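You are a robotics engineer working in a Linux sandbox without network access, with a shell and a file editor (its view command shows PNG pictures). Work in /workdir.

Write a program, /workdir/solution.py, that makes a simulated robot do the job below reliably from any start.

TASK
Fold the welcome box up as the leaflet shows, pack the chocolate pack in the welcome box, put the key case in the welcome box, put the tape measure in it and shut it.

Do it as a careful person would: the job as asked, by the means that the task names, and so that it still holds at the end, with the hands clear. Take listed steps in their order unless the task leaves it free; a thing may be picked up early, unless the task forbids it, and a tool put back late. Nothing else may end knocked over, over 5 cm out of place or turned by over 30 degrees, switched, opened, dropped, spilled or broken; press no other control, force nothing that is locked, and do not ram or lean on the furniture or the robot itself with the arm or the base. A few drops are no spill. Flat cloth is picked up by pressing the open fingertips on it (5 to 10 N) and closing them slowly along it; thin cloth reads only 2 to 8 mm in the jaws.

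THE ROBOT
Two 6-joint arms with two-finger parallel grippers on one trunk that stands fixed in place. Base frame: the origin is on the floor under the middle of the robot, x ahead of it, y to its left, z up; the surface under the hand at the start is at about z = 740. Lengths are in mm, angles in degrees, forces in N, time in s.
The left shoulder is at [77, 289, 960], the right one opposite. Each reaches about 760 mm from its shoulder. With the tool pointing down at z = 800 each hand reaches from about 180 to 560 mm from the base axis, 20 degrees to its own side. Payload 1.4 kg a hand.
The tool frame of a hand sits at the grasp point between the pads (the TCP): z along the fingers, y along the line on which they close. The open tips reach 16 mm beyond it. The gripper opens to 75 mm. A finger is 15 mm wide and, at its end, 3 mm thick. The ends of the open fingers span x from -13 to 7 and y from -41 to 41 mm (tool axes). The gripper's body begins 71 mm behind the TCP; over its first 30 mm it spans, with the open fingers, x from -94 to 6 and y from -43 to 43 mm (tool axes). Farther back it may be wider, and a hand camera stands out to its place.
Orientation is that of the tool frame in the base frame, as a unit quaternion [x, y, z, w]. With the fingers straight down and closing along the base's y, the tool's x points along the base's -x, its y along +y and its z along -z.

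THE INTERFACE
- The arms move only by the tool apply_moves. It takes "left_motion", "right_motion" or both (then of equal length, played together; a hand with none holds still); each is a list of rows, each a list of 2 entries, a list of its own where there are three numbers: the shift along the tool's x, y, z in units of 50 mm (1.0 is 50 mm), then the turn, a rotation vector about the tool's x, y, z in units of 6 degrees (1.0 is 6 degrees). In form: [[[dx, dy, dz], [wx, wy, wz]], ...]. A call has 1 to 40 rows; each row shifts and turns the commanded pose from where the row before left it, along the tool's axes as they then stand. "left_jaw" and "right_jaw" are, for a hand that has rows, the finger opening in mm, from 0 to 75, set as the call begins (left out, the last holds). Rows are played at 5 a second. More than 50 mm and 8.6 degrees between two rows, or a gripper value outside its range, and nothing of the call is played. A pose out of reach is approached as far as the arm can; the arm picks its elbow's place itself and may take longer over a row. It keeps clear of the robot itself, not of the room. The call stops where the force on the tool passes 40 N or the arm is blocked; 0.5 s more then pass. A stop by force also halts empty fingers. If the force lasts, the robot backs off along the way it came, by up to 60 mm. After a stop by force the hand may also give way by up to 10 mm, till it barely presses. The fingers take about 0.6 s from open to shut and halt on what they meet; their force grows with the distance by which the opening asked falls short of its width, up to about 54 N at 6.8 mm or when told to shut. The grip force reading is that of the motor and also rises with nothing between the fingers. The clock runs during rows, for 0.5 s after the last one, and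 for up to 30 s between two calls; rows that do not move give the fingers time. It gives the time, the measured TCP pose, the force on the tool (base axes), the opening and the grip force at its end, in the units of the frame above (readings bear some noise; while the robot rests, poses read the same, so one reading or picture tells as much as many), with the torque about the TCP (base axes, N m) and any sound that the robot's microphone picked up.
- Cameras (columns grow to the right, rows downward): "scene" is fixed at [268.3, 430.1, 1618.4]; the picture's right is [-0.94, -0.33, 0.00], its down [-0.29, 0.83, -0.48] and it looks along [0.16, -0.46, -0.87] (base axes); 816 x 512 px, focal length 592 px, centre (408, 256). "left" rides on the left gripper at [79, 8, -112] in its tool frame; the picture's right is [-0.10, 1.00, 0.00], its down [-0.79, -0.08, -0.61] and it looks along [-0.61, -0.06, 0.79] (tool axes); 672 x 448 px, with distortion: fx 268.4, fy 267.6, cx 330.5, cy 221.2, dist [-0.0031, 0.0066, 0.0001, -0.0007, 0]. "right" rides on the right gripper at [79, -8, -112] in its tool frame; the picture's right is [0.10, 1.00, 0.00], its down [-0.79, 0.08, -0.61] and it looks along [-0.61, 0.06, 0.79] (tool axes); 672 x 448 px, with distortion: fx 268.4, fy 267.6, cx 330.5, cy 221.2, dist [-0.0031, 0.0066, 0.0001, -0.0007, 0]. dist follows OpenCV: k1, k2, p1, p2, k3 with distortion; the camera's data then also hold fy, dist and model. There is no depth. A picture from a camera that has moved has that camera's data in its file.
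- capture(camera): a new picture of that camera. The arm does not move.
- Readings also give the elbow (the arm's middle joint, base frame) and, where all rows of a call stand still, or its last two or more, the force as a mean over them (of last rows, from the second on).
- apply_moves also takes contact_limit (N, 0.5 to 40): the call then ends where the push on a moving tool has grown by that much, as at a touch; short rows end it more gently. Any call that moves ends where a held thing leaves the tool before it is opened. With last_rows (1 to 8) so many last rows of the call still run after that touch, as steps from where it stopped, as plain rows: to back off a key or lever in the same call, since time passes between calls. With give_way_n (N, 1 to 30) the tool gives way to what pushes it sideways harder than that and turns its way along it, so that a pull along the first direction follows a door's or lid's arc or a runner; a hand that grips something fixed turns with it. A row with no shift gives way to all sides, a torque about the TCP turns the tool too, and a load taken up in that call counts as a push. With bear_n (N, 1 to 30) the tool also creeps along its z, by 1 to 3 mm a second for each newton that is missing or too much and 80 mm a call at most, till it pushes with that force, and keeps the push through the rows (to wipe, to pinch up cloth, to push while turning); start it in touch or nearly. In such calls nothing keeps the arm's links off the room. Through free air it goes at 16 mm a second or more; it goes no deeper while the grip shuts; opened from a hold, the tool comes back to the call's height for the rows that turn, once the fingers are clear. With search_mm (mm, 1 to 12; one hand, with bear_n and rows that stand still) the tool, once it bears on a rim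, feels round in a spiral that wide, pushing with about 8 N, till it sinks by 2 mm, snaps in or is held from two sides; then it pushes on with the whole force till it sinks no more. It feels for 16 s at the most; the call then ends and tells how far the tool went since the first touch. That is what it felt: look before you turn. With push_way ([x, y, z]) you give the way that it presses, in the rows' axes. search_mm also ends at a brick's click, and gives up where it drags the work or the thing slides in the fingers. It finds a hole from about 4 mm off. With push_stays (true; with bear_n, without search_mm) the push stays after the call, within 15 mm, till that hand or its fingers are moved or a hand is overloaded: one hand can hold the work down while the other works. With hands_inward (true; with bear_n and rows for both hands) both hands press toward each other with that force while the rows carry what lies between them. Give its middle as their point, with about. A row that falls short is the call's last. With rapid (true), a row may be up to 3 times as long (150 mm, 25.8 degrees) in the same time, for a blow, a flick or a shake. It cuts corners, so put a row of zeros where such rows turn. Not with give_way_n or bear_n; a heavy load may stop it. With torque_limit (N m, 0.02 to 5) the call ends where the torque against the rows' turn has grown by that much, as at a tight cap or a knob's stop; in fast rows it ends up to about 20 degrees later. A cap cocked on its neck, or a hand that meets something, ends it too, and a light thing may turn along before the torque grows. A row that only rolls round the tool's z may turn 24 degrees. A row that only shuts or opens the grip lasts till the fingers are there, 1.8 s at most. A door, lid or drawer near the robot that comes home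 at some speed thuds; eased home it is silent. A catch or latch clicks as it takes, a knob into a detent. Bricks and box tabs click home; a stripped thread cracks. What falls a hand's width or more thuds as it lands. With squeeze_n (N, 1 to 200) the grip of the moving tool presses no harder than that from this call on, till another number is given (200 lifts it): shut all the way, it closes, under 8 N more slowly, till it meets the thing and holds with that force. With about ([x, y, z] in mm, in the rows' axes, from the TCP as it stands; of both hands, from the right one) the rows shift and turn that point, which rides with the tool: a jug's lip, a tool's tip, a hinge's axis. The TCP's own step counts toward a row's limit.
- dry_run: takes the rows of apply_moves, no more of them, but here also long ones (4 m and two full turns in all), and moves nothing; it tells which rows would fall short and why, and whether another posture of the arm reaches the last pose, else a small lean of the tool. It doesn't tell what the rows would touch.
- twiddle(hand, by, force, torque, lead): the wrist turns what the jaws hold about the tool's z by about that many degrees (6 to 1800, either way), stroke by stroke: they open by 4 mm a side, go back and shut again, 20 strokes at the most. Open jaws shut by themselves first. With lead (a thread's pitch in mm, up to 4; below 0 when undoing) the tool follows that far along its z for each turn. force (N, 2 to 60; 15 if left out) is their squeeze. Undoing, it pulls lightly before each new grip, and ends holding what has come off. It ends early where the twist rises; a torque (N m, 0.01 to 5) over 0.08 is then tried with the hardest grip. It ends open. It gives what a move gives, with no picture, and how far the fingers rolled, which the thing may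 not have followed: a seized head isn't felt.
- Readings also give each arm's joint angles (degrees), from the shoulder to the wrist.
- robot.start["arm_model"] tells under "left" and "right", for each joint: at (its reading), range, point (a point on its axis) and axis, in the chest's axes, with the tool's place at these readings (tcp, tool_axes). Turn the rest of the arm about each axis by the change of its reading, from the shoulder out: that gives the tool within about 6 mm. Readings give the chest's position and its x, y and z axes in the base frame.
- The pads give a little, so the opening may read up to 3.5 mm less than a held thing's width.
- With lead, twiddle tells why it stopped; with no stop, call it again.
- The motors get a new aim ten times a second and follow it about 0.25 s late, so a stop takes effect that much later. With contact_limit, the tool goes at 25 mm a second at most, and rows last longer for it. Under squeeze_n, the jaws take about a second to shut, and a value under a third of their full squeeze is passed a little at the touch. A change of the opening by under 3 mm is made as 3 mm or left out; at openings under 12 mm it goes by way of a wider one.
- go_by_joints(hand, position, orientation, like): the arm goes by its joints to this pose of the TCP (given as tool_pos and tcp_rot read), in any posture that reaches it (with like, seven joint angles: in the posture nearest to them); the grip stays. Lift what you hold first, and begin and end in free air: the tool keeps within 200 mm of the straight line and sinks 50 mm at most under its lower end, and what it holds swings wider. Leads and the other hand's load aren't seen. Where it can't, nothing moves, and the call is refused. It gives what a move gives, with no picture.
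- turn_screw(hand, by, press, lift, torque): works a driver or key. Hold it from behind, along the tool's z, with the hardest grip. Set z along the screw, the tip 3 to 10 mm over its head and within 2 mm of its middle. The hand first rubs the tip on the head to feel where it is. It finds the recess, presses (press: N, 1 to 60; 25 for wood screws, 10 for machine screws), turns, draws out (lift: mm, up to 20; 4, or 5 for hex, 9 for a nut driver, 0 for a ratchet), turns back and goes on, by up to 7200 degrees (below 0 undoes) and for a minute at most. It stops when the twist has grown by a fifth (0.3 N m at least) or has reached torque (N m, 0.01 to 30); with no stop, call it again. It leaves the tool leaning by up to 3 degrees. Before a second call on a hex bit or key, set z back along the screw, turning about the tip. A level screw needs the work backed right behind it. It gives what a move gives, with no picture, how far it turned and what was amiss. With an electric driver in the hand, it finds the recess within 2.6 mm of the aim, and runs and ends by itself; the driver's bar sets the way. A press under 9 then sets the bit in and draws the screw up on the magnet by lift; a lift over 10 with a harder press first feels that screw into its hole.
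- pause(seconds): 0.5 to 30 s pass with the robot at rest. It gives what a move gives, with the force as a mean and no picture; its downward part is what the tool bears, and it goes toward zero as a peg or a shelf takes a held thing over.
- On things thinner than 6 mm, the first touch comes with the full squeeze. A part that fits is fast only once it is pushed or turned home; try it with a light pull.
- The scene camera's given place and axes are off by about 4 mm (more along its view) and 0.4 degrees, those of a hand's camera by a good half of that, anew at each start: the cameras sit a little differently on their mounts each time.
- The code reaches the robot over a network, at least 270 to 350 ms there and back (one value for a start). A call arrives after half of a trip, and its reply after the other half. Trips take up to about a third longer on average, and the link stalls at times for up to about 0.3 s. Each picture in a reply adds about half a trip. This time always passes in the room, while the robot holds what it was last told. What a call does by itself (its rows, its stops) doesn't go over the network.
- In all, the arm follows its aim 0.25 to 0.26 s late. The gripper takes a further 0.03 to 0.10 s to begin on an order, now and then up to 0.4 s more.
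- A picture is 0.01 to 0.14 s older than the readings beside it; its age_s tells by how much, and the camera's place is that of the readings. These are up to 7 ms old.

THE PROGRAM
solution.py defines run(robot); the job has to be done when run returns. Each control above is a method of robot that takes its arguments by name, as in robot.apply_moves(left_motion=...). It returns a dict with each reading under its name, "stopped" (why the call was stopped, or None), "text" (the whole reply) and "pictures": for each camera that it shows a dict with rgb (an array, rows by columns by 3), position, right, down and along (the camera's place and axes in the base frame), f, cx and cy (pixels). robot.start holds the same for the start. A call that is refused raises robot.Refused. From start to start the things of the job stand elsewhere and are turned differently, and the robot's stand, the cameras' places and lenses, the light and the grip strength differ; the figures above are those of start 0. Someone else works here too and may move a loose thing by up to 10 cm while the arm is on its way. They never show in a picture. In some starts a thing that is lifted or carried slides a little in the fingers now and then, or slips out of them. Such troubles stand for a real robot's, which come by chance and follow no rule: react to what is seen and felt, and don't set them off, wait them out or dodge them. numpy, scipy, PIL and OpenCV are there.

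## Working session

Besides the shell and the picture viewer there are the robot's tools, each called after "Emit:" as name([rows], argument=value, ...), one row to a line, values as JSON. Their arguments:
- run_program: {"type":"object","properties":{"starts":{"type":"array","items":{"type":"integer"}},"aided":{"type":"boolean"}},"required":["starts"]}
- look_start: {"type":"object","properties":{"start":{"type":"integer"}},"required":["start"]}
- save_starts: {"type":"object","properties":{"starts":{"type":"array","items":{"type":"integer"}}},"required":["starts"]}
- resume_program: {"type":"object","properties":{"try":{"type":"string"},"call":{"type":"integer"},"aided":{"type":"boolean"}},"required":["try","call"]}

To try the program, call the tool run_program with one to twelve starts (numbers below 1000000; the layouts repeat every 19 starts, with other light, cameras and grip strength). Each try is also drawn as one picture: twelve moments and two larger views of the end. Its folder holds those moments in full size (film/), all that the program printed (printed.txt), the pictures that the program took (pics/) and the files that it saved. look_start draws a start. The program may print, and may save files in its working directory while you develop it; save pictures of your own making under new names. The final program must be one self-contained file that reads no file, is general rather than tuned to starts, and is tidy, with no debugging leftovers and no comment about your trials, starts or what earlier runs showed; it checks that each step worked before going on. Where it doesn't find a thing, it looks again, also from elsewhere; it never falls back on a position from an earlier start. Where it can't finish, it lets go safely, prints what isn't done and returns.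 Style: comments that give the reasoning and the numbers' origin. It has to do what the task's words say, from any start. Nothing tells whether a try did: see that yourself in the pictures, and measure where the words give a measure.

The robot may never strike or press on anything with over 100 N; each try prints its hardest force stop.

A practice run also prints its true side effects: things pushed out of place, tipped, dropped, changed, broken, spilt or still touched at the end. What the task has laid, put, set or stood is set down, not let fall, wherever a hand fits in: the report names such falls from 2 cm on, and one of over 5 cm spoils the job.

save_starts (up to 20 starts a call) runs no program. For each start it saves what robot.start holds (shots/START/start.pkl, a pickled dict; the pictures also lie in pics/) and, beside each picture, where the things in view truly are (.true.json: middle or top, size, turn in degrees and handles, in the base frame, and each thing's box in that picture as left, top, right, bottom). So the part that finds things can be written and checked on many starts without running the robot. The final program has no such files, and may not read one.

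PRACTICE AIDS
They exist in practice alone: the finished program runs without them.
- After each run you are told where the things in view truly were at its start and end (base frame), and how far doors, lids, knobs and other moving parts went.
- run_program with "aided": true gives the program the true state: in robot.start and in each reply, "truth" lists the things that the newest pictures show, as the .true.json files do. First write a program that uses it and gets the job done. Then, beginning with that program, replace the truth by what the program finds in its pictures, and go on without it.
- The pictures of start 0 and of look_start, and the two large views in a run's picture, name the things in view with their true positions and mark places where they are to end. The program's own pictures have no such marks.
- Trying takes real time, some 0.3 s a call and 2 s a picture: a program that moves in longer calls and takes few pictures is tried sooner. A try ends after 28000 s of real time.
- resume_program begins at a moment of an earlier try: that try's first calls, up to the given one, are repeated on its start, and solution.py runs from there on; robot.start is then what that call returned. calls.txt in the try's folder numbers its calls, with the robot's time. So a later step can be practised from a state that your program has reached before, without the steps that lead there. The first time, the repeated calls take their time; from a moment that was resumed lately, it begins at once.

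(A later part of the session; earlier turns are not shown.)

```bash
cd /workdir && ls dev dev/p && wc -l dev/p/*.py && cat dev/p/90_lid.py
```

```text
dev:
arc.py
build.sh
ck.py
clear.py
dbg.py
dry.py
dumps.py
e1.py
e10.py
e11.py
e12.py
e13.py
e14.py
e15.py
e16.py
e17.py
e18.py
e19.py
e2.py
e20.py
e21.py
e22.py
e23.py
e24.py
e25.py
e26.py
e27.py
e28.py
e29.py
e3.py
e30.py
e31.py
e32.py
e4.py
e5.py
e6.py
e7.py
e8.py
e9.py
ed.py
it.py
kin.py
last.sh
lg.sh
lib0.py
lid.sh
lidh.py
mont.py
p
p_066
p_old
rect.py
st.py
stub.py
t1.py
t10.py
t11.py
t12.py
t13.py
t14.py
t15.py
t16.py
t2.py
t3.py
t4.py
t5.py
t6.py
t7.py
t8.py
t9.py
tuckopt.py
tuckopt2.py
tuckopt3.py
tucksim.py
vis0.py
vt.py

dev/p:
10_geom.py
20_arm.py
30_blank.py
40_vision.py
45_fingers.py
47_fit.py
48_things.py
50_rig.py
55_frames.py
60_survey.py
70_slide.py
75_across.py
80_walls.py
85_items.py
90_lid.py
99_run.py
    95 dev/p/10_geom.py
   122 dev/p/20_arm.py
    76 dev/p/30_blank.py
   126 dev/p/40_vision.py
    29 dev/p/45_fingers.py
   236 dev/p/47_fit.py
    75 dev/p/48_things.py
   306 dev/p/50_rig.py
   110 dev/p/55_frames.py
    66 dev/p/60_survey.py
    80 dev/p/70_slide.py
   114 dev/p/75_across.py
   264 dev/p/80_walls.py
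   342 dev/p/85_items.py
   230 dev/p/90_lid.py
   175 dev/p/99_run.py
  2446 total


# ---------------------------------------------------------------- the lid

def tuck_frame(lid, tuck):
    return lid_frame(lid) @ pose([0, 0, LID], turn([0, -tuck, 0]))


def both(function):
    return {hand: function(hand) for hand in HANDS}


def open_lid(rig):
    """Bend the lid back, out of the way of the hands that pack."""
    hand, other = HANDS

    def holder(z):
        return floor_holder(rig, other, z)

    def against(lid):
        return inbox(rig, hand, carry(lid_frame(lid), [-7, 50, 100]), 0, 40, 78)

    rig.travel({other: holder(110), hand: inbox(rig, hand, (-20, 120, 180), 0, 40, 78)}, jaws=dict.fromkeys(HANDS, 0))
    rig.move({other: holder(15), hand: against(rig.angles["lid"] + 15)})
    rig.hold_down(other, holder(5), 15)
    angles = np.linspace(rig.angles["lid"], -50, 5)
    rig.angles["lid"] = -22
    rig.move({hand: [against(a) for a in angles]}, 100, push={hand: [box_vector(rig, hand, 2 * lid_frame(a)[:3, 0]) for a in angles]})
    rig.wait(8)
    rig.move({hand: [against(a) for a in (-30, -10, 10)]}, push={hand: np.zeros((3, 3))})
    rig.let_up()
    rig.move({other: [holder(20), holder(120)], hand: [against(10), inbox(rig, hand, (-10, 150, 180), 0, 30, 78)]}, 160)
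    rig.belief.box_moved(4, 2)


def swing_wings(rig):
    """Pinch both wings and fold them in. The hands' pulls cancel, so the box needs no holding."""
    lid = rig.angles["lid"]
    begin = both(lambda hand: rig.angles[hand + " wing"] + 8)

    def wing(hand, angle, lid, *place):
        return on_wing(rig, hand, angle, lid, 90, *place)

    rig.travel(both(lambda h: wing(h, begin[h], lid, 90, 70)), jaws=dict.fromkeys(HANDS, 50))
    rig.move(both(lambda h: wing(h, begin[h], lid)), 80)
    rig.move({}, jaws=dict.fromkeys(HANDS, 0), wait=4)
    state(rig, 'pinch %.1f %.1f' % (rig.width('left'), rig.width('right')))  # dev
    if min(rig.width(hand) for hand in HANDS) < 1:
        raise Snag("the fingers missed a wing")
    rig.angles.update({"lid": 3, "left wing": 52, "right wing": 52})
    rig.move(both(lambda h: [wing(h, a, lid) for a in np.linspace(begin[h], 70, 5)[1:]]), 140, push=dict.fromkeys(HANDS, -2 * UP))
    # The lid is brought upright on the way, where the next step reaches it best.
    rig.move(both(lambda h: [wing(h, 70, a) for a in np.linspace(lid, 16, 4)[1:]]), 80, push=dict.fromkeys(HANDS, -3 * UP))
    for hand in HANDS:      # one at a time, or the wrists would meet
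        rig.move({hand: [wing(hand, a, 16) for a in (80, 90, 100)]}, 120)
        state(rig, 'up')  # dev
        rig.wait(7)
        rig.move({hand: [wing(hand, a, 16) for a in (85, 70)]}, 140)
    rig.move(both(lambda h: wing(h, 55, 6)), 100, push=dict.fromkeys(HANDS, np.zeros(3)))
    rig.move({}, jaws=dict.fromkeys(HANDS, 24), wait=2)
    rig.move(both(lambda h: wing(h, 55, 6, 80, 70)))
    rig.belief.box_moved(5, 3)


def clamp_wings(rig):
    """Squeeze each wing almost flat against the lid between the jaws, so that it then stands square.

    The pads do not slide on card, so the front fingertip follows the arc of one point of the wing."""
    lid = rig.angles["lid"]

    def clamp(hand, wing, opening, lid=lid, radius=46.0, drawn=0.0):
        point = (opening / 2 - CARD / 2 - radius * sind(wing), 92.5 + radius * cosd(wing) + drawn, 64)
        return rig.belief.box() @ lid_frame(lid) @ sided(hand, point, -90, 57)

    def inward(hand, newtons):
        return box_vector(rig, hand, (0, -newtons, 0))

    begin = min(rig.angles[hand + " wing"] for hand in HANDS)
    rig.travel(both(lambda h: clamp(h, begin, 60, drawn=40)), jaws=dict.fromkeys(HANDS, 60))
    rig.move(both(lambda h: clamp(h, begin, 60, drawn=4)))
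    rig.angles.update({"lid": 5, "left wing": 90, "right wing": 90})
    rig.move(both(lambda h: [clamp(h, a, 60) for a in np.linspace(begin, 105, 5)[1:]]), 60, push=both(lambda h: inward(h, 2.5)))
    state(rig, 'in')  # dev
    for wing, opening in ((120, 48), (134, 39), (146, 30), (156, 21)):
        rig.move(both(lambda h: clamp(h, wing, opening)), 60, jaws=dict.fromkeys(HANDS, opening), wait=1,
                 push=both(lambda h: inward(h, np.clip(rig.firmer(h) @ inward(h, 1), 1, 6))))
        state(rig, str(wing))  # dev
    rig.move(both(lambda h: clamp(h, 156, 21, 10)), 100)
    state(rig, 'clamped')  # dev
    rig.wait(SET_TIME)
    rig.move(both(lambda h: clamp(h, 125, 48, 8)), jaws=dict.fromkeys(HANDS, 48), push=dict.fromkeys(HANDS, np.zeros(3)), wait=1)
    rig.move(both(lambda h: [clamp(h, 90, 56, 8), clamp(h, 90, 56, 8, drawn=60)]), 80, jaws=dict.fromkeys(HANDS, 56))
    rig.belief.box_moved(5, 3)


TUCK_REST = 55.0    # a crease springs back to 0.6 of the angle that it was held at, here 94 degrees


def crease_tuck(rig):
    """Fold the tuck flap. The lid is leant back as the flap comes down, or the wrist could not follow it."""
    hand, other = HANDS
    lid, tuck = rig.angles["lid"], rig.angles["tuck"]

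    def on_tuck(lid, tuck, v=60.0, radius=33.0):
        return rig.belief.box() @ tuck_frame(lid, tuck) @ sided(hand, (0, v, radius), -90, 36)

    rig.travel({other: on_front(rig, other, 90, 105), hand: on_tuck(lid, tuck, 125, 75)}, jaws={other: 30, hand: 50})
    rig.move({other: on_front(rig, other, 90), hand: on_tuck(lid, tuck)}, 100)
    rig.move({}, jaws=dict.fromkeys(HANDS, 0), wait=4)
    state(rig, 'pinch %.1f %.1f' % (rig.width('left'), rig.width('right')))  # dev
    if min(rig.width(h) for h in HANDS) < 1:
        raise Snag("the fingers missed the tuck flap or the front wall")
    rig.angles.update(lid=0, tuck=TUCK_REST)
    stations = [s for s in ((9, 20), (2, 40), (-6, 60), (-15, 80), (-24, 100)) if s[1] > tuck + 8]
    rig.move({hand: [on_tuck(*s) for s in stations]}, 100)
    state(rig, 'creased')  # dev
    rig.wait(8)
    rig.move({hand: [on_tuck(-15, 80), on_tuck(-4, 62)]}, 140)
    rig.move({}, jaws={hand: 30, other: 24}, wait=2)
    rig.move({hand: on_tuck(-4, 62, 125, 75), other: on_front(rig, other, 90, 110)})
    rig.belief.box_moved(4, 2)


FORK = 40.0     # how far from the tuck flap's crease the fingertips bear on the flap and on the lid


def fork(rig, point, opening, tilt, finger):
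    """The low corner of the left hand's front (-1) or rear (1) fingertip on `point`, the jaws' line rising by `tilt` to the back."""
    middle = point - finger * opening / 2 * np.array([cosd(tilt), 0, sind(tilt)])
    return inbox(rig, "left", (middle[0], 20, middle[2]), -90, 42, 90 + tilt) @ pose([-6, 0, 0])


def on_lid(rig, lid, opening, tilt, off=CARD / 2):
    return fork(rig, carry(lid_frame(lid), [off, 0, LID - FORK]), opening, tilt, 1)


def flap_is_inside(rig, lid):
    """Whether the half shut box's outline fits better with the tuck flap behind the front wall than sticking out."""
    fit = expected_box(rig, [rig.view(hand) for hand in HANDS])[0]
    fit.state = fit.with_creases({"lid": lid, "tuck": 104})
    fit.climb()
    areas = [sum(map(View.cover, fit.views, fit.frames(fit.with_creases({"tuck": tuck})))) for tuck in (104, 75, 60, 45)]
    log('flap', np.round(areas - areas[0]), fit.state[:3] - fit.expected[:3])  # dev
    return np.argmax(areas) == 0


def tuck_in(rig):
    """Take the edge between lid and tuck flap between the fingertips, squeeze the flap in and swing the lid down.

    The flap has to be bent by 108 degrees to pass the front wall, but not for long: its spring is what keeps the lid shut.
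    The hand pushes mostly downward, because 2 N along the table would slide the box."""
    hand = "left"

    def on_tuck(lid, tuck, opening, tilt, off=CARD / 2):
        return fork(rig, carry(tuck_frame(lid, tuck), [off, 0, FORK]), opening, tilt, -1)

    def squeezed(lid, tuck, opening):
        return on_tuck(lid, tuck, opening, lid + tuck / 2 - 88)

    def firmer(least, most_back=2.5):
        back, _, up = rig.firmer(hand) @ rig.belief.box()[:3, :3]
        return box_vector(rig, hand, (np.clip(back, 0, most_back), 0, np.clip(up, -10, -least)))

    # At first only the front fingertip pushes. It slides freely, so it has to follow the angles at which the two creases'
    # springs balance its push. Each has about 4 N mm a degree.
    lid, tuck = rig.angles["lid"], max(rig.angles["tuck"], TUCK_REST)
    tucks, tilts = np.linspace(tuck, 90, 6), np.linspace(12, 0, 6)
    lids = np.minimum(lid + 1.1 * (tucks - tuck) * (1 + LID * cosd(tucks) / FORK), 50)
    pushes = [box_vector(rig, hand, -4 * (t - tuck) / FORK * tuck_frame(a, t)[:3, 0]) for a, t in zip(lids, tucks)]
    rig.travel({hand: [rig.eased(hand, on_tuck(lid, tuck, 60, 12, 30) @ pose([0, 0, -70])), on_tuck(lid, tuck, 60, 12, 20)]}, jaws={hand: 60})
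    rig.angles.update(lid=30, tuck=66)      # what they spring back to if this fails
    rig.move({hand: [on_tuck(a, t, 60, tilt) for a, t, tilt in zip(lids, tucks, tilts)]}, 70, push={hand: pushes})
    state(rig, 'in', [hand])  # dev
    taken = lids[-1] + 4
    for tuck, opening in ((104, 50), (117, 42)):
        rig.move({hand: squeezed(taken, tuck, opening)}, 90, jaws={hand: opening}, push={hand: firmer(3.5)})
        state(rig, str(tuck), [hand])  # dev
    for lids in np.linspace(taken, 65, 7)[1:].reshape(3, 2):
        rig.move({hand: [squeezed(a, 117, 42) for a in lids]}, 110, push={hand: firmer(3)})
        state(rig, 'lid %d' % lids[1], [hand])  # dev
    # The flap's end is now 15 mm below the front wall's top.
    for lid, opening, tilt in ((68, 52, 25), (70, 70, 8)):
        rig.move({hand: on_lid(rig, lid, opening, tilt)}, 100, jaws={hand: opening}, push={hand: firmer(3, 0)})
        state(rig, 'open', [hand])  # dev
    if not flap_is_inside(rig, 70):
        raise Snag("the tuck flap stayed outside")


def lift_lid(rig):
    """Swing a half shut lid back up by the end of its tuck flap, and keep it there until its crease has set anew."""
    hand, lid, tuck = "left", rig.angles["lid"], rig.angles["tuck"]

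    def under(angle, off=0.0, drawn=0.0):
        # The flap's end bears on the front finger's pad and gives way by 0.4 of the lid's turn.
        # Tilted by more than 45 degrees, the wrist would meet the shelf.
        bent = tuck - 0.4 * (lid - angle)
        end = pose(carry(tuck_frame(angle, bent), [0, 0, TUCK]), turn([0, -min(angle + bent, 45), 0]))
        return rig.belief.box() @ end @ sided(hand, (35 - off, 45, drawn - 22), -90, 36)

    rig.travel({hand: under(lid, 12, 50)}, jaws={hand: 70})
    rig.move({hand: under(lid, 12)}, 80)
    state(rig, 'under', [hand])  # dev
    rig.angles.update(lid=3, tuck=tuck - 0.3 * lid)
    # Slowly, so that the crease yields on the way and the push stays too light to slide the box.
    for angles in np.linspace(lid, -12, 9).reshape(3, 3):
        rig.move({hand: [under(a) for a in angles]}, 25)
        state(rig, 'lifted', [hand])  # dev
    rig.wait(8)
    state(rig, 'held', [hand])  # dev
    rig.move({hand: [under(0, 15), under(0, 25, 60)]}, 100)
    rig.belief.box_moved(10, 4)


def shut_lid(rig):
    """Bring the tuck flap in, unless it is, and keep the lid pressed down with the rear fingertip until its crease has set."""
    hand = "left"
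    if rig.angles["lid"] < 65:
        tuck_in(rig)
    else:
        rig.travel({hand: [rig.eased(hand, on_lid(rig, 70, 70, 8, off)) for off in (90, 10)]}, jaws={hand: 70})
    rig.angles.update(lid=90, tuck=90)
    # The front finger is kept high and outside, where it cannot land on the front wall.
    rig.move({hand: [on_lid(rig, a, 70, tilt) for a, tilt in ((76, 0), (83, -6), (90, -10))]}, 60, push={hand: [-5 * UP] * 3})
    state(rig, 'down', [hand])  # dev
    rig.move({}, push={hand: -12 * UP})
    rig.wait(SET_TIME)
    rig.move({}, push={hand: np.zeros(3)})
    rig.move({hand: on_lid(rig, 90, 70, -10, 70)}, 80)
    state(rig, 'left', [hand])  # dev
    rig.belief.box_moved(6, 4)
```

```bash
cd /workdir && cat dev/p/10_geom.py dev/p/20_arm.py
```

```text
import re

import cv2
import numpy as np
from scipy import ndimage
from scipy.optimize import least_squares
from scipy.spatial.transform import Rotation

HANDS = ("left", "right")
SIDE = {"left": 1, "right": -1}
OTHER = {"left": "right", "right": "left"}
TABLE = 740.0   # height of the table; the calibration ties both arms to this plane
CARD = 2.7      # thickness of the card
TIP = np.array([-0.5, 0.0, 15.5])   # the middle of the shut fingertips' end, in the tool frame
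PALM = np.array([6.0, 0.0, -71.0])  # the edge of the gripper's body between the fingers, on the camera's side
UP = np.array([0.0, 0.0, 1.0])


class Snag(Exception):
    """A step went wrong; the hands back off, look and try again."""


class GiveUp(Exception):
    """A step could not be done in several tries."""


# ---------------------------------------------------------------- poses as 4 x 4 matrices

def pose(position=(0, 0, 0), rotation=None):
    T = np.eye(4)
    T[:3, 3] = position
    if rotation is not None:
        T[:3, :3] = rotation
    return T


def turn(vector):
    """The rotation matrix of a rotation vector in degrees."""
    v = np.radians(np.asarray(vector, float))
    angle = np.sqrt(v @ v)
    if angle < 1e-12:
        return np.eye(3)
    x, y, z = v / angle
    K = np.array([[0, -z, y], [z, 0, -x], [-y, x, 0]])
    return np.eye(3) + np.sin(angle) * K + (1 - np.cos(angle)) * K @ K


def turn_of(R):
    """The rotation vector, in degrees, of a rotation matrix."""
    return np.degrees(cv2.Rodrigues(np.ascontiguousarray(R))[0].ravel()) if np.trace(R) < 2.9 else \
        np.degrees(np.array([R[2, 1] - R[1, 2], R[0, 2] - R[2, 0], R[1, 0] - R[0, 1]]) * (9 - np.trace(R)) / 12)


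def inv(T):
    return pose(-T[:3, :3].T @ T[:3, 3], T[:3, :3].T)


def carry(T, points):
    return np.asarray(points, float) @ T[:3, :3].T + T[:3, 3]


def small(six):
    """A pose from three shifts and a rotation vector."""
    return pose(six[:3], turn(six[3:]))


def gap(A, B):
    """B as seen from A, as three shifts and a rotation vector."""
    D = inv(A) @ B
    return np.r_[D[:3, 3], turn_of(D[:3, :3])]


def between(A, B, t):
    return A @ small(t * gap(A, B))


def unit(v):
    v = np.asarray(v, float)
    return v / np.linalg.norm(v)


def sind(angle):
    return np.sin(np.radians(angle))


def cosd(angle):
    return np.cos(np.radians(angle))


DOWN = np.diag([-1.0, 1.0, -1.0])


def attitude(yaw=0.0, pitch=0.0, roll=0.0):
    """A hand that faces `yaw`, its fingers swung from straight down by `pitch` to its front and `roll` to its left."""
    return turn([0, 0, yaw]) @ turn([roll, 0, 0]) @ turn([0, -pitch, 0]) @ DOWN


# ---------------------------------------------------------------- the arms and their hidden errors

JOINTS = [0, 1, 3, 4, 5, 6]     # the third of the seven listed joints is a fixed dummy
# What a joint lags behind its aim through friction (degrees), as measured in free moves.
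JOINT_LAG = np.array([0.08, 0.40, 0.40, 0.28, 0.24, 0.22])
# How far a joint gives per N m (degrees); the readings' torque against the lag shows 80 and 10 N m per radian.
JOINT_GIVE = np.degrees(1 / np.array([80, 80, 80, 10, 10, 10]))
# Spread of an arm's hidden errors: joint zeros, mount of the arm, mount of the hand, sag per N m.
ARM_SPREAD = np.r_[[1.2, 2.5, 2.5, 2.5, 1.5, 2.5], [5] * 3, [0.7] * 3, [2] * 3, [0.5] * 3, [0.01, 0.15, 0.2, 0.6, 0.6, 0.6]]
ARM_STATES = len(ARM_SPREAD)


class Arm:
    """Kinematics of one arm. `errors` turn what the motors read into where the hand truly is."""

    def __init__(self, model, chest):
        self.zero = np.array(model["at"])[JOINTS]
        self.limits = np.array(model["range"], float)[JOINTS]
        self.limits[2, 0] = 36      # nearer to full stretch than 33 degrees at the elbow, the arm shakes and falls short
        self.points = carry(chest, np.array(model["point"])[JOINTS])
        self.axes = np.array([unit(chest[:3, :3] @ a) for a in np.array(model["axis"])[JOINTS]])
        self.tool = chest @ pose(model["tcp"], Rotation.from_matrix(np.array(model["tool_axes"]).T).as_matrix())

    def forward(self, q):
        """The tool's pose and each joint's point and axis."""
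        R, t, points, axes = np.eye(3), np.zeros(3), [], []
        for point, axis, angle in zip(self.points, self.axes, q - self.zero):
            points.append(R @ point + t)
            axes.append(R @ axis)
            step = turn(axis * angle)
            t, R = t + R @ (point - step @ point), R @ step
        return pose(t, R) @ self.tool, np.array(points), np.array(axes)

    def inverse(self, T, q):
        """Joint angles for a pose, starting from q, and their distance from the nearest stop (below 0: out of reach)."""
        q = np.array(q, float)
        for _ in range(40):
            now, points, axes = self.forward(q)
            miss = np.r_[T[:3, 3] - now[:3, 3], 200 * np.radians(turn_of(T[:3, :3] @ now[:3, :3].T))]
            if miss @ miss < 4e-4:
                return q, min((q - self.limits[:, 0]).min(), (self.limits[:, 1] - q).min())
            J = np.vstack([np.cross(axes, now[:3, 3] - points).T, 200 * axes.T])
            step = np.degrees(np.linalg.solve(J.T @ J + 4 * np.eye(6), J.T @ miss))
            q += step * min(1, 20 / abs(step).max())
            q[5] = (q[5] + 180) % 360 - 180
        return q, -99.0

    def giving(self, q, on_tool=TIP):
        """How far the command must lead each joint (degrees) per newton that a point of the tool pushes along x, y and z."""
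        T, points, axes = self.forward(q)
        return JOINT_GIVE[:, None] * np.cross(axes, carry(T, on_tool) - points) / 1000

    def weight(self, q):
        """Rough torque of the arm's own weight at each joint (N m), from guessed link masses."""
        T, p, axes = self.forward(q)
        masses = np.array([0, 1.4, 1.0, 0.45, 0.4, 0.7])
        middles = np.array([p[0], (p[1] + p[2]) / 2, (p[2] + p[3]) / 2, p[4], p[5], 0.8 * p[5] + 0.2 * T[:3, 3]])
        levers = np.array([masses[i:] @ (middles[i:] - p[i]) for i in range(6)])
        return (np.cross(levers, [0, 0, -9.81e-3]) * axes).sum(1)

    def mount(self, errors):
        return pose(self.points[0]) @ small(errors[6:12]) @ pose(-self.points[0])

    def true_pose(self, q, errors, weight=None):
        weight = self.weight(q) if weight is None else weight
        return self.mount(errors) @ self.forward(q + errors[:6] + errors[18:] * weight)[0] @ small(errors[12:18])

    def aim(self, T, q, errors):
        """The motor angles that truly bring the hand to T, and their distance from the stops."""
        bent, reach = self.inverse(inv(self.mount(errors)) @ T @ inv(small(errors[12:18])), q + errors[:6])
        q = bent - errors[:6]
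        q = q - errors[18:] * self.weight(q)
        return q, -99.0 if reach == -99.0 else min((q - self.limits[:, 0]).min(), (self.limits[:, 1] - q).min())


class Belief:
    """A Kalman filter over both arms' hidden errors, the scene camera's error and the box's place."""

    PART = {"left": slice(0, ARM_STATES), "right": slice(ARM_STATES, 2 * ARM_STATES),
            "scene": slice(2 * ARM_STATES, 2 * ARM_STATES + 6), "box": slice(2 * ARM_STATES + 6, 2 * ARM_STATES + 9)}

    def __init__(self):
        spread = np.r_[ARM_SPREAD, ARM_SPREAD, [4, 4, 6, 0.4, 0.4, 0.4], [30, 30, 10]]
        self.mean = np.zeros(len(spread))
        self.cov = np.diag(spread ** 2)

    def box(self, mean=None):
        """The box's frame: origin on the table under the middle of its floor, x to its back wall, y to its left."""
        x, y, yaw = (self.mean if mean is None else mean)[self.PART["box"]]
        return pose([x, y, TABLE], turn([0, 0, yaw]))

    def box_moved(self, shift, angle, to=None):
        """Forget the box's place by so many mm and degrees; `to` is where it is thought to be now."""
        part = self.PART["box"]
        self.cov[part, part] += np.diag([shift, shift, angle]) ** 2.0
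        if to is not None:
            self.mean[part] = to

    def box_seen(self, place, cov):
        part = self.PART["box"]
        self.cov[part, :], self.cov[:, part] = 0, 0
        self.mean[part], self.cov[part, part] = place, cov

    def linear(self, predict, parts):
        """A predicted pose and how it changes with the states of the named parts."""
        T = predict(self.mean)
        H = np.zeros((6, len(self.mean)))
        for part in parts:
            for i in range(self.PART[part].start, self.PART[part].stop):
                nudged = self.mean.copy()
                nudged[i] += 0.05
                H[:, i] = gap(T, predict(nudged)) / 0.05
        return T, H

    def learn(self, H, prior, change, posterior):
        """Take over a fit that moved a predicted pose by `change` and shrank its covariance to `posterior`."""
        gain = self.cov @ H.T @ np.linalg.inv(prior)
        self.mean = self.mean + gain @ change
        self.cov = self.cov - gain @ (prior - posterior) @ gain.T
        self.cov = (self.cov + self.cov.T) / 2
```

```bash
cd /workdir && cat dev/p/30_blank.py dev/p/50_rig.py dev/p/55_frames.py
```

```text
# ---------------------------------------------------------------- the box's panels

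# Each panel of the blank: its parent, a point and the direction of its crease (turning about it folds the panel up),
# and its outline, all in the box's frame with the blank flat. Measured from rectified pictures and fitted to 0.3 mm.
# An outline point marked True begins a cut edge that shows against the table.
def _left_panels():
    return {
        "front ear": ("front", (0, 100), (1, 0), [(-62.5, 100, False), (-62.5, 154.7, True), (-110, 154.7, True),
                                                  (-122.7, 131, True), (-125.9, 100, False)]),
        "back ear": ("back", (0, 100), (1, 0), [(125.9, 100, True), (122.7, 131, True), (110, 154.7, True),
                                                (62.5, 154.7, False), (62.5, 100, False)]),
        "outer": ("floor", (0, 103), (1, 0), [(60, 103, False), (60, 157, True), (60, 172.5, False), (-60, 172.5, True),
                                              (-60, 157, False), (-60, 103, False)]),
        "top": ("outer", (0, 172.5), (1, 0), [(56, 172.5, False), (56, 179.2, False), (-56, 179.2, False),
                                              (-56, 172.5, False)]),
        "inner": ("top", (0, 179.2), (1, 0), [(55.6, 179.2, True), (53, 245.5, True), (42, 245.5, False), (20, 245.5, True),
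                                              (-20, 245.5, False), (-42, 245.5, True), (-53, 245.5, True),
                                              (-55.6, 179.2, False)]),
        "wing": ("lid", (0, 92.5), (1, 0), [(235.3, 92.5, True), (214.4, 152.1, True), (177.4, 152.1, True),
                                            (166, 143.4, True), (155, 134.6, True), (140.2, 119, True), (132.5, 104, False),
                                            (131, 92.5, False)]),
    }


PANELS = {
    "floor": (None, None, None, [(59.3, -103, False), (59.3, 103, False), (-59.3, 103, False), (-59.3, -103, False)]),
    "front": ("floor", (-59.3, 0), (0, 1), [(-59.3, -100, False), (-59.3, 100, False), (-127.5, 100, True), (-127.5, 11, False),
                                            (-118, 5, False), (-118, -5, False), (-127.5, -11, True), (-127.5, -100, False)]),
    "back": ("floor", (59.3, 0), (0, -1), [(127.8, -100, False), (127.8, 100, False), (59.3, 100, False), (59.3, -100, False)]),
    "lid": ("back", (127.8, 0), (0, -1), [(241.5, -92.5, False), (241.5, 92.5, False), (127.8, 92.5, False),
                                          (127.8, -92.5, False)]),
    "tuck": ("lid", (241.5, 0), (0, -1), [(241.5, -87.6, True), (282.4, -87.6, True), (291, -86, True), (298, -81.4, True),
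                                          (302.7, -74.4, True), (304.5, -66, True), (304.5, 66, True), (302.7, 74.4, True),
                                          (298, 81.4, True), (291, 86, True), (282.4, 87.6, True), (241.5, 87.6, False)]),
}
for _name, (_parent, _point, _axis, _line) in _left_panels().items():
    _own = _parent in ("outer", "top")
    PANELS["left " + _name] = ("left " * _own + _parent, _point, _axis, _line)
    # Mirrored and run through backwards, so that every outline goes anticlockwise.
    PANELS["right " + _name] = ("right " * _own + _parent, (0, -_point[1]), (-1, 0),
                                [(x, -y, _line[i - 1][2]) for i, (x, y, _) in reversed(list(enumerate(_line)))])
CREASES = [name for name in PANELS if name != "floor"]
HALF_DEPTH, HALF_WIDTH, WALL = 59.3, 103.0, 68.5     # from the floor's middle to its creases; the walls' height
LID, TUCK = 113.7, 63.0                              # from crease to crease or end
SIDE_FLAP = 142.5                                    # outer wall, top and inner wall together


def panel_poses(angles):
    """Where each panel lies in the box's frame when the creases stand at `angles` (degrees, 0 if not named)."""
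    poses = {}
    for name, (parent, point, axis, _) in PANELS.items():
        if parent is None:
            poses[name] = np.eye(4)
        else:
            hinge = np.array([*point, CARD / 2])
            R = turn(np.array([*axis, 0.0]) * angles.get(name, 0.0))
            poses[name] = poses[parent] @ pose(hinge - R @ hinge, R)
    return poses


def edge_points(names, step=5.0, every=False):
    """Points on the panels' cut edges (on all edges with `every`), the outward direction at each and its panel."""
    points, outward, owners = [], [], []
    for name in names:
        line = PANELS[name][3]
        for a, b in zip(line, line[1:] + line[:1]):
            if a[2] or every:
                along = np.array([b[0] - a[0], b[1] - a[1], 0.0])
                count = max(1, int(np.linalg.norm(along) / step))
                for t in (np.arange(count) + 0.5) / count:
                    points.append(np.array([a[0], a[1], CARD]) + t * along)
                    outward.append(unit([along[1], -along[0], 0]))
                    owners.append(name)
    return np.array(points), np.array(outward), np.array(owners)


# ---------------------------------------------------------------- moving the hands by their true poses

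ROW_TIME = 0.2


def tip_at(point, rotation, on_tool=TIP):
    """The tool pose that puts a point of the tool on `point`."""
    return pose(np.asarray(point, float) - rotation @ on_tool, rotation)


class Rig:
    """Both arms and the cameras. Poses are true ones; the hidden errors and the joints' friction are made up for."""

    def __init__(self, robot):
        self.robot, self.reply = robot, robot.start
        axes = Rotation.from_matrix(np.array(self.reply["chest axes"]).T).as_matrix()
        self.arms = {h: Arm(self.reply["arm_model"][h], pose(self.reply["chest position"], axes)) for h in HANDS}
        self.belief = Belief()
        self.camera = dict(CAMERA_MOUNT)
        self.wanted, self.lead, self.command, self.goal, self.push = {}, {}, {}, {}, {}
        self.astray, self.holder, self.rolling = True, None, HANDS[0]
        self.clicks = dict.fromkeys(HANDS, 0)           # heard while each side wall was the one being rolled
        self.bearing = dict.fromkeys(HANDS, TIP)        # the point of each tool that pushes
        self.items, self.packed = {}, []                # where the things on the table were last seen; those in the box
        self.askew = {}                                 # where a thing lies that has fallen into the box
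        self.seen = dict.fromkeys(CREASES, 0.0)         # the creases' angles as last seen
        self.angles = dict(self.seen)                   # and as the steps since then should have left them
        self.regain()

    def errors(self, hand, mean=None):
        return (self.belief.mean if mean is None else mean)[Belief.PART[hand]]

    def read_pose(self, hand):
        return pose(self.reply[hand + "_tool_pos"], Rotation.from_quat(self.reply[hand + "_tcp_rot"]).as_matrix())

    def joints(self, hand, read=None):
        """Motor angles, from the tool's pose because that reads finer than the angles do."""
        listed = np.array(self.reply[hand + "_joint angles"])[JOINTS]
        return self.arms[hand].inverse(self.read_pose(hand) if read is None else read, listed)[0]

    def where(self, hand):
        return self.arms[hand].true_pose(self.joints(hand), self.errors(hand))

    def force(self, hand):
        return np.array(self.reply[hand + "_force"], float)

    def width(self, hand):
        return self.reply[hand + "_grip_width"]

    def take_over(self, hand):
        """Rows are steps from the commanded pose, which no reading tells: set it to where the hand is."""
        try:
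            self.reply = self.robot.go_by_joints(hand=hand, position=list(self.reply[hand + "_tool_pos"]),
                                                 orientation=list(self.reply[hand + "_tcp_rot"]),
                                                 like=list(self.reply[hand + "_joint angles"]))
        except self.robot.Refused:
            pass
        self.rest(hand)

    def rest(self, hand):
        self.command[hand], self.wanted[hand] = self.read_pose(hand), self.joints(hand)
        self.lead[hand], self.goal[hand], self.push[hand] = np.zeros(6), self.where(hand), np.zeros(3)

    def halt(self, commands):
        """Give up both hands' goals. `commands` are those that the robot still holds."""
        for hand in HANDS:
            self.rest(hand)
        self.command.update(commands)

    def tip(self, hand):
        return carry(self.where(hand), TIP)

    def load(self, hand):
        """The force that the fingertips put on what they touch, from how far the joints lag their command."""
        q = self.joints(hand)
        lag = self.arms[hand].inverse(self.command[hand], q)[0] - q - self.lead[hand]
        return np.linalg.lstsq(self.arms[hand].giving(q) / JOINT_LAG[:, None], lag / JOINT_LAG, rcond=None)[0]

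    def firmer(self, hand):
        """The push that would have kept the fingertips on their goal against what they meet now."""
        q = self.joints(hand)
        T, points, axes = self.arms[hand].forward(q)
        soft = np.cross(axes, carry(T, TIP) - points).T @ np.radians(self.arms[hand].giving(q))
        return self.push[hand] + np.linalg.solve(soft, carry(self.goal[hand], TIP) - self.tip(hand))

    def reach(self, hand, poses):
        """The least distance of any joint from its stop over these poses (degrees; below 0: out of reach)."""
        q, least = self.wanted[hand], np.inf
        for T in poses:
            q, room = self.arms[hand].aim(T, q, self.errors(hand))
            least = min(least, room)
            if room < 0:
                break
        return least

    def eased(self, hand, T, room=6.0):
        """The pose with its tips swung away from the shoulder just far enough to keep every joint `room` from its stop."""
        tip = carry(T, TIP)
        axis = unit(np.cross(tip - self.arms[hand].points[0], UP))
        for angle in range(0, 61, 4):
            swung = tip_at(tip, turn(angle * axis) @ T[:3, :3])
            if self.posture(hand, swung)[1] > room:
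                return swung
        return T

    def posture(self, hand, T):
        """Motor angles for a pose, found from the rest posture turned toward it, and their distance from the stops."""
        arm = self.arms[hand]
        was, now = arm.tool[:3, 3] - arm.points[0], T[:3, 3] - arm.points[0]
        q = arm.zero + [np.degrees(np.arctan2(np.cross(was, now) @ arm.axes[0], was[:2] @ now[:2])), 20, -10, -30, 0, 0]
        seed, _, axes = arm.forward(q)
        roll = turn_of(T[:3, :3] @ seed[:3, :3].T) @ axes[5]
        return arm.aim(T, q + [0, 0, 0, 0, 0, roll], self.errors(hand))

    def way(self, hand, T, start=None):
        """Poses up to T with the tips on a straight line and the wrist's joints turning evenly, clear of their stops."""
        start = self.goal[hand] if start is None else start
        first, last = self.posture(hand, start)[0], self.posture(hand, T)[0]
        poses = []
        for t in np.linspace(0, 1, 7)[1:-1]:
            even = self.arms[hand].true_pose(first + t * (last - first), self.errors(hand))
            straight = tip_at((1 - t) * carry(start, TIP) + t * carry(T, TIP), even[:3, :3])
            poses.append(self.eased(hand, straight, 3))
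        return poses + [T]

    def _aim(self, hand, q):
        """The pose to command for motor angles q: they need a lead for the joints' friction and for the push."""
        arm = self.arms[hand]
        self.wanted[hand] = q
        return arm.forward(q + self.lead[hand] + arm.giving(q, self.bearing[hand]) @ self.push[hand])[0]

    def _play(self, aims, jaws, holding=False, **options):
        """Play lists of commanded poses. A stop by force, or by the loss of what a hand is `holding`, is a snag."""
        count = max(len(a) for a in aims.values())
        moving, stops = {*aims, *jaws}, 0
        aims = {h: aims.get(h, [self.command[h]] * count) for h in HANDS}
        done = 0
        while done < count:
            rows, ends, before = {h: [] for h in HANDS}, [], dict(self.command)
            while done + len(ends) < count and len(rows["left"]) < 32:
                starts, goals = dict(self.command), {h: aims[h][done + len(ends)] for h in HANDS}
                gaps = np.array([gap(starts[h], goals[h]) for h in HANDS])
                # A row may shift by 50 mm and turn by 8.6 degrees.
                parts = int(max(np.linalg.norm(gaps[:, :3], axis=1).max() / 45, np.linalg.norm(gaps[:, 3:], axis=1).max() / 8)) + 1
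                for hand in HANDS:
                    for part in range(parts):
                        T = between(starts[hand], goals[hand], (part + 1) / parts)
                        step, self.command[hand] = gap(self.command[hand], T), T
                        rows[hand].append([(step[:3] / 50).tolist(), (step[3:] / 6).tolist()])
                ends.append(len(rows["left"]))
            try:
                self.hear(self.robot.apply_moves(**{h + "_motion": rows[h] for h in moving},
                                                 **{h + "_jaw": float(w) for h, w in jaws.items()}, **options))
            except self.robot.Refused as refusal:
                self.halt(before)
                raise Snag(f"a move was refused: {refusal}") from None
            stopped = self.reply["stopped"]
            if not stopped:
                # An arm that falls short of a pose keeps its command. Its soft joints make up for a few millimetres.
                if max(map(float, re.findall(r"short by ([\d.]+) mm", self.reply["text"])), default=0) > 12:
                    self.halt(dict(self.command))
                    raise Snag("an arm fell short of its pose")
                done += len(ends)
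                continue
            # Any stop sets both commands to the measured poses. Two kinds are no reason to end the move: card that slides
            # between the fingers is taken for a thing lost, and a hand that bears on the box feels every jolt of the card.
            self.astray, stops = True, stops + 1
            row = re.search(r"row (\d+)", stopped)
            slid = "left the tool" in stopped and not holding and stops <= 6
            jolted = "force" in stopped and stops <= 2 and any(f"({h} hand)" in stopped and self.push[h][2] < -8 for h in HANDS)
            if not slid and not jolted:
                self.halt({})
                raise Snag(stopped)
            self.command, moving = {h: self.read_pose(h) for h in HANDS}, set(HANDS)
            done += min(np.searchsorted(ends, int(row.group(1))), len(ends) - 1) if row else len(ends) - 1

    def hear(self, reply):
        self.reply = reply
        self.clicks[self.rolling] += str(reply.get("heard")).count("click")

    def locked(self, hand):
        """Whether both tabs of that side wall have clicked home."""
        return self.clicks[hand] >= 2

    def wait(self, seconds):
        self.hear(self.robot.pause(seconds=seconds))

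    def regain(self):
        """With both hands in free air, make the commanded poses known again after a stop."""
        if self.astray:
            for hand in HANDS:
                self.take_over(hand)
            self.astray = False

    def move(self, paths, speed=120.0, jaws=None, wait=0, push=None, **options):
        """Take each hand through its poses (lists of equal length, passed together) at `speed` mm/s.

        `push` gives the force that a hand's tips are to exert, for the last pose or for each; it lasts until it is changed."""
        jaws, push = jaws or {}, push or {}
        paths = {h: [self.goal[h]] + (list(p) if isinstance(p, list) else [p]) for h, p in paths.items()}
        legs = max([len(p) for p in paths.values()], default=2 if push else 0)
        braced = self.holder and OTHER[self.holder] in push and self.holder not in push
        paths.update({h: [self.goal[h]] * legs for h in (HANDS if braced else push) if h not in paths})
        forces = {}
        for hand in paths:
            asked = np.array(push.get(hand, self.push[hand]), float)
            forces[hand] = np.linspace(self.push[hand], asked, legs) if asked.ndim == 1 else np.vstack([self.push[hand], asked])
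        if braced:
            # The hand that holds the box down takes half of the other's level push; the table's friction takes the rest.
            forces[self.holder][1:, :2] = -0.5 * forces[OTHER[self.holder]][1:, :2]
        dense = {h: [] for h in paths}
        for leg in range(1, legs):
            gaps = np.array([gap(p[leg - 1], p[leg]) for p in paths.values()])
            shift, angle = np.linalg.norm(gaps[:, :3], axis=1).max(), np.linalg.norm(gaps[:, 3:], axis=1).max()
            rise = max(np.linalg.norm(f[leg] - f[leg - 1]) for f in forces.values())
            # A turn counts as 3 mm a degree. A row may turn 8.6 degrees at most, and each newton turns it by up to 1.5.
            count = int(np.ceil(max(max(shift, 3 * angle) / (speed * ROW_TIME), (angle + 1.5 * rise) / 6.5, 1e-6)))
            for hand, path in paths.items():
                f = forces[hand]
                dense[hand] += [(between(path[leg - 1], path[leg], t), f[leg - 1] + t * (f[leg] - f[leg - 1]))
                                for t in np.arange(1, count + 1) / count]
        angles = {}
        for hand, stations in dense.items():
            q, angles[hand] = self.wanted[hand], []
            for T, _ in stations:
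                q, room = self.arms[hand].aim(T, q, self.errors(hand))
                if room < 0.5:
                    raise Snag(f"the {hand} hand cannot reach {np.round(T[:3, 3])} (joints {np.round(q)})")
                angles[hand].append(q)
        aims = {}
        for hand, qs in angles.items():
            aims[hand] = []
            for q, (_, force) in zip(qs, dense[hand]):
                self.lead[hand] = np.clip(self.lead[hand] + 3 * (q - self.wanted[hand]), -JOINT_LAG, JOINT_LAG)
                self.push[hand] = force
                aims[hand].append(self._aim(hand, q))
            self.goal[hand] = paths[hand][-1]
        aims = {h: aims.get(h) or [self.command[h]] for h in {*aims, *jaws}}
        count = max(len(a) for a in aims.values()) + wait
        self._play({h: (a + a[-1:] * count)[:count] for h, a in aims.items()}, jaws, **options)

    def travel(self, stops, speed=180.0, **options):
        """Take the hands through free air by way of their stops."""
        paths = {}
        for hand, poses in stops.items():
            poses = poses if isinstance(poses, list) else [poses]
            paths[hand] = [T for start, end in zip([self.goal[hand]] + poses, poses) for T in self.way(hand, end, start)]
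        count = max(len(p) for p in paths.values())
        self.move({h: (p + p[-1:] * count)[:count] for h, p in paths.items()}, speed, **options)

    def hold_down(self, hand, T, newtons):
        """Set shut fingertips on the box's floor at T, from just above, and keep them pressed there."""
        self.move({hand: T}, 40)
        self.move({}, push={hand: -newtons * UP})
        self.holder = hand

    def let_up(self):
        hand, self.holder = self.holder, None
        self.move({}, push={hand: np.zeros(3)})

    def settle(self, *hands, within=0.8):
        """Nudge free hands until the readings put them on their goals."""
        for _ in range(3):
            off = [h for h in hands if np.linalg.norm(gap(self.goal[h], self.where(h))[:3]) > within]
            if not off:
                return
            aims = {}
            for hand in off:
                q = self.arms[hand].aim(self.goal[hand], self.wanted[hand], self.errors(hand))[0]
                miss, lead = q - self.joints(hand), self.lead[hand]
                # A joint that must turn back first has to cross its friction band.
                back = (miss * lead < 0) & (abs(miss) > 0.08)
                self.lead[hand] = np.clip(np.where(back, 0.7 * np.sign(miss) * JOINT_LAG, lead + 0.8 * miss), -1.5, 1.5)
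                aims[hand] = [self._aim(hand, q)]
            self._play(aims, {})

    def look(self, name):
        return Picture(name, self.robot.capture(camera=name)["pictures"][name])

    def viewpoint(self, picture):
        """A function from the filter's state to the true pose of the camera that took a picture."""
        if picture.name == "scene":
            return lambda mean: picture.given @ small(mean[Belief.PART["scene"]])
        hand, arm = picture.name, self.arms[picture.name]
        q = self.joints(hand, picture.given @ inv(CAMERA_MOUNT[hand]))
        weight = arm.weight(q)
        return lambda mean: arm.true_pose(q, self.errors(hand, mean), weight) @ self.camera[hand]

    def view(self, name):
        picture = self.look(name)
        return View(picture, self.viewpoint(picture)(self.belief.mean), self.camera.get(name))

    def sight_blank(self, picture):
        """Learn from the edges of the flat blank. Tells whether they were found where they were expected."""
        camera = self.viewpoint(picture)
        T, H = self.belief.linear(lambda mean: inv(self.belief.box(mean)) @ camera(mean), [picture.name, "box"])
        # Play in the joints shifts a hand's camera by about 0.7 mm and 0.15 degrees from picture to picture.
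        play = [0.01] * 6 if picture.name == "scene" else [0.7] * 3 + [0.15] * 3
        prior = H @ self.belief.cov @ H.T + np.diag(play) ** 2
        change, cov, count = fit_flat_edges(picture, T, prior, *edge_points(PANELS)[:2])
        log('sight', picture.name, count, change)  # dev
        if count >= 55:       # a clear view shows 100 to 230 edge points
            self.belief.learn(H, prior, change, cov)
        return count >= 55


# ---------------------------------------------------------------- poses tied to the box

def place_of(B):
    return np.array([B[0, 3], B[1, 3], np.degrees(np.arctan2(B[1, 0], B[0, 0]))])


def box_at(place):
    return pose([place[0], place[1], TABLE], turn([0, 0, place[2]]))


def sided(hand, point, yaw=0.0, pitch=0.0, elevation=90.0):
    """The tips at `point`. The figures are those for the left hand; for the right one they are mirrored."""
    side = SIDE[hand]
    return tip_at([point[0], side * point[1], point[2]], attitude(side * yaw, pitch, side * (elevation - 90)))


def inbox(rig, hand, *figures):
    return rig.belief.box() @ sided(hand, *figures)


def box_vector(rig, hand, vector):
    return rig.belief.box()[:3, :3] @ (np.asarray(vector, float) * [1, SIDE[hand], 1])


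def lid_frame(lid, back=90.0):
    """In the box's frame: the origin on the lid's crease, z along the lid and x out of its outer face."""
    return pose([HALF_DEPTH, 0, CARD / 2], turn([0, 90 - back, 0])) @ pose([0, 0, WALL], turn([0, -lid, 0]))


def on_front(rig, hand, front, height=50.0):
    """The jaws astride the front wall. The hand leans to its own side, which keeps its wrist off the tuck flap."""
    return rig.belief.box() @ pose([-HALF_DEPTH, 0, CARD / 2], turn([0, front - 90, 0])) @ sided(hand, (0, 52, height), -90, 50)


def on_wing(rig, hand, wing, lid, back=90.0, radius=20.0, along=45.0):
    """The jaws astride a wing, `radius` from its crease. The wrist cannot turn back far enough to lie along a flat one."""
    point = (-radius * sind(wing), 92.5 + radius * cosd(wing), along)
    return rig.belief.box() @ lid_frame(lid, back) @ sided(hand, point, max(wing, 24) - 90, 58)


# Where the hands look at the box from: the tips in mm from the box's middle, then yaw and pitch. From BESIDE, which is
# clear of the box in any state, a camera sees the box between its fingers; the hands wait there between the steps.
BESIDE, ABOVE, ASIDE = ((-70, 235, 240), -60, 36), ((-40, 140, 280), -70, 14), ((-30, 280, 270), -80, 36)
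LOW = ((-20, 215, 120), -85, 45)


def lookout(rig, hand, figures=BESIDE):
    return rig.eased(hand, pose(rig.belief.box()[:3, 3]) @ sided(hand, *figures), 4)


def expected_box(rig, views):
    """A fit that starts from what the steps so far should have made of the box."""
    fixed, covered = [], []
    for hand in filter(rig.locked, HANDS):
        covered += [f"{hand} {panel}" for panel in ("front ear", "back ear", "inner")]
        fixed += covered + [f"{hand} outer", f"{hand} top", "front", "back"]
    angles = {**rig.angles, **dict.fromkeys(fixed, 89.6)}
    if sum(map(rig.locked, HANDS)) == 1:
        angles.update(front=88, back=88)
    part = Belief.PART["box"]
    fit = BoxFit(views, rig.belief.mean[part], angles, np.sqrt(np.diag(rig.belief.cov)[part]) + 2, fixed, covered)
    return fit, {**rig.seen, **{name: angles[name] for name in fixed}}


def inspect(rig, first=BESIDE):
    """Learn the box's place and the angles of its creases, from more and more sides while there is doubt. Gives the views."""
    views = []
    for figures in (first, ABOVE, ASIDE):
        rig.travel({hand: lookout(rig, hand, figures) for hand in HANDS}, jaws=dict.fromkeys(HANDS, 75), squeeze_n=200, wait=1)
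        rig.regain()
        views += [rig.view(name) for name in HANDS + ("scene",) * (figures is ASIDE)]
        fit, earlier = expected_box(rig, views)
        if fit.follow():
            break
        if figures is not first:
            fit.search(earlier)
            if fit.share > 0.7:
                break
    inspected(rig, fit, views)  # dev
    if fit.share < 0.6:
        raise GiveUp("finding the box again")
    rig.belief.box_seen(fit.state[:3], fit.cov[:3, :3])
    rig.angles.update(fit.angles(fit.state))
    rig.seen = dict(rig.angles)
    for view in views[:2]:
        note_items(rig, view, 0.75)
    if figures is not BESIDE:
        rig.travel({hand: lookout(rig, hand) for hand in HANDS})
    return views


def back_off(rig):
    """After a snag: let go, and draw each hand back along its fingers and up.

    The upper hand goes first. One that holds the box down goes last, or the other might take the light box along."""
    holder, rig.holder, rig.bearing = rig.holder, None, dict.fromkeys(HANDS, TIP)
    rig.move({}, push={hand: -14 * UP * (hand == holder) for hand in HANDS})
    rig.move({}, jaws={h: min(75, rig.width(h) + 14) for h in HANDS if h != holder}, wait=3, squeeze_n=200)
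    for hand in sorted(HANDS, key=lambda h: (h == holder, -carry(rig.goal[h], [0, 0, -150])[2])):
        if hand == holder:
            rig.move({}, push={hand: np.zeros(3)})
        T = rig.goal[hand]
        if np.linalg.norm(gap(T, lookout(rig, hand))[:3]) > 40:
            rise = max(TABLE + 250 - T[2, 3], 0)
            drawn = [T @ pose([0, 0, -d]) for d in (25, 50, 75)]
            above = [pose(t * max(rise + 75 * T[2, 2], 0) * UP) @ drawn[-1] for t in (0.3, 0.6, 1)]
            rig.move({hand: [rig.eased(hand, P, 4) for P in drawn + above]}, 100)
            rig.travel({hand: lookout(rig, hand)})
```

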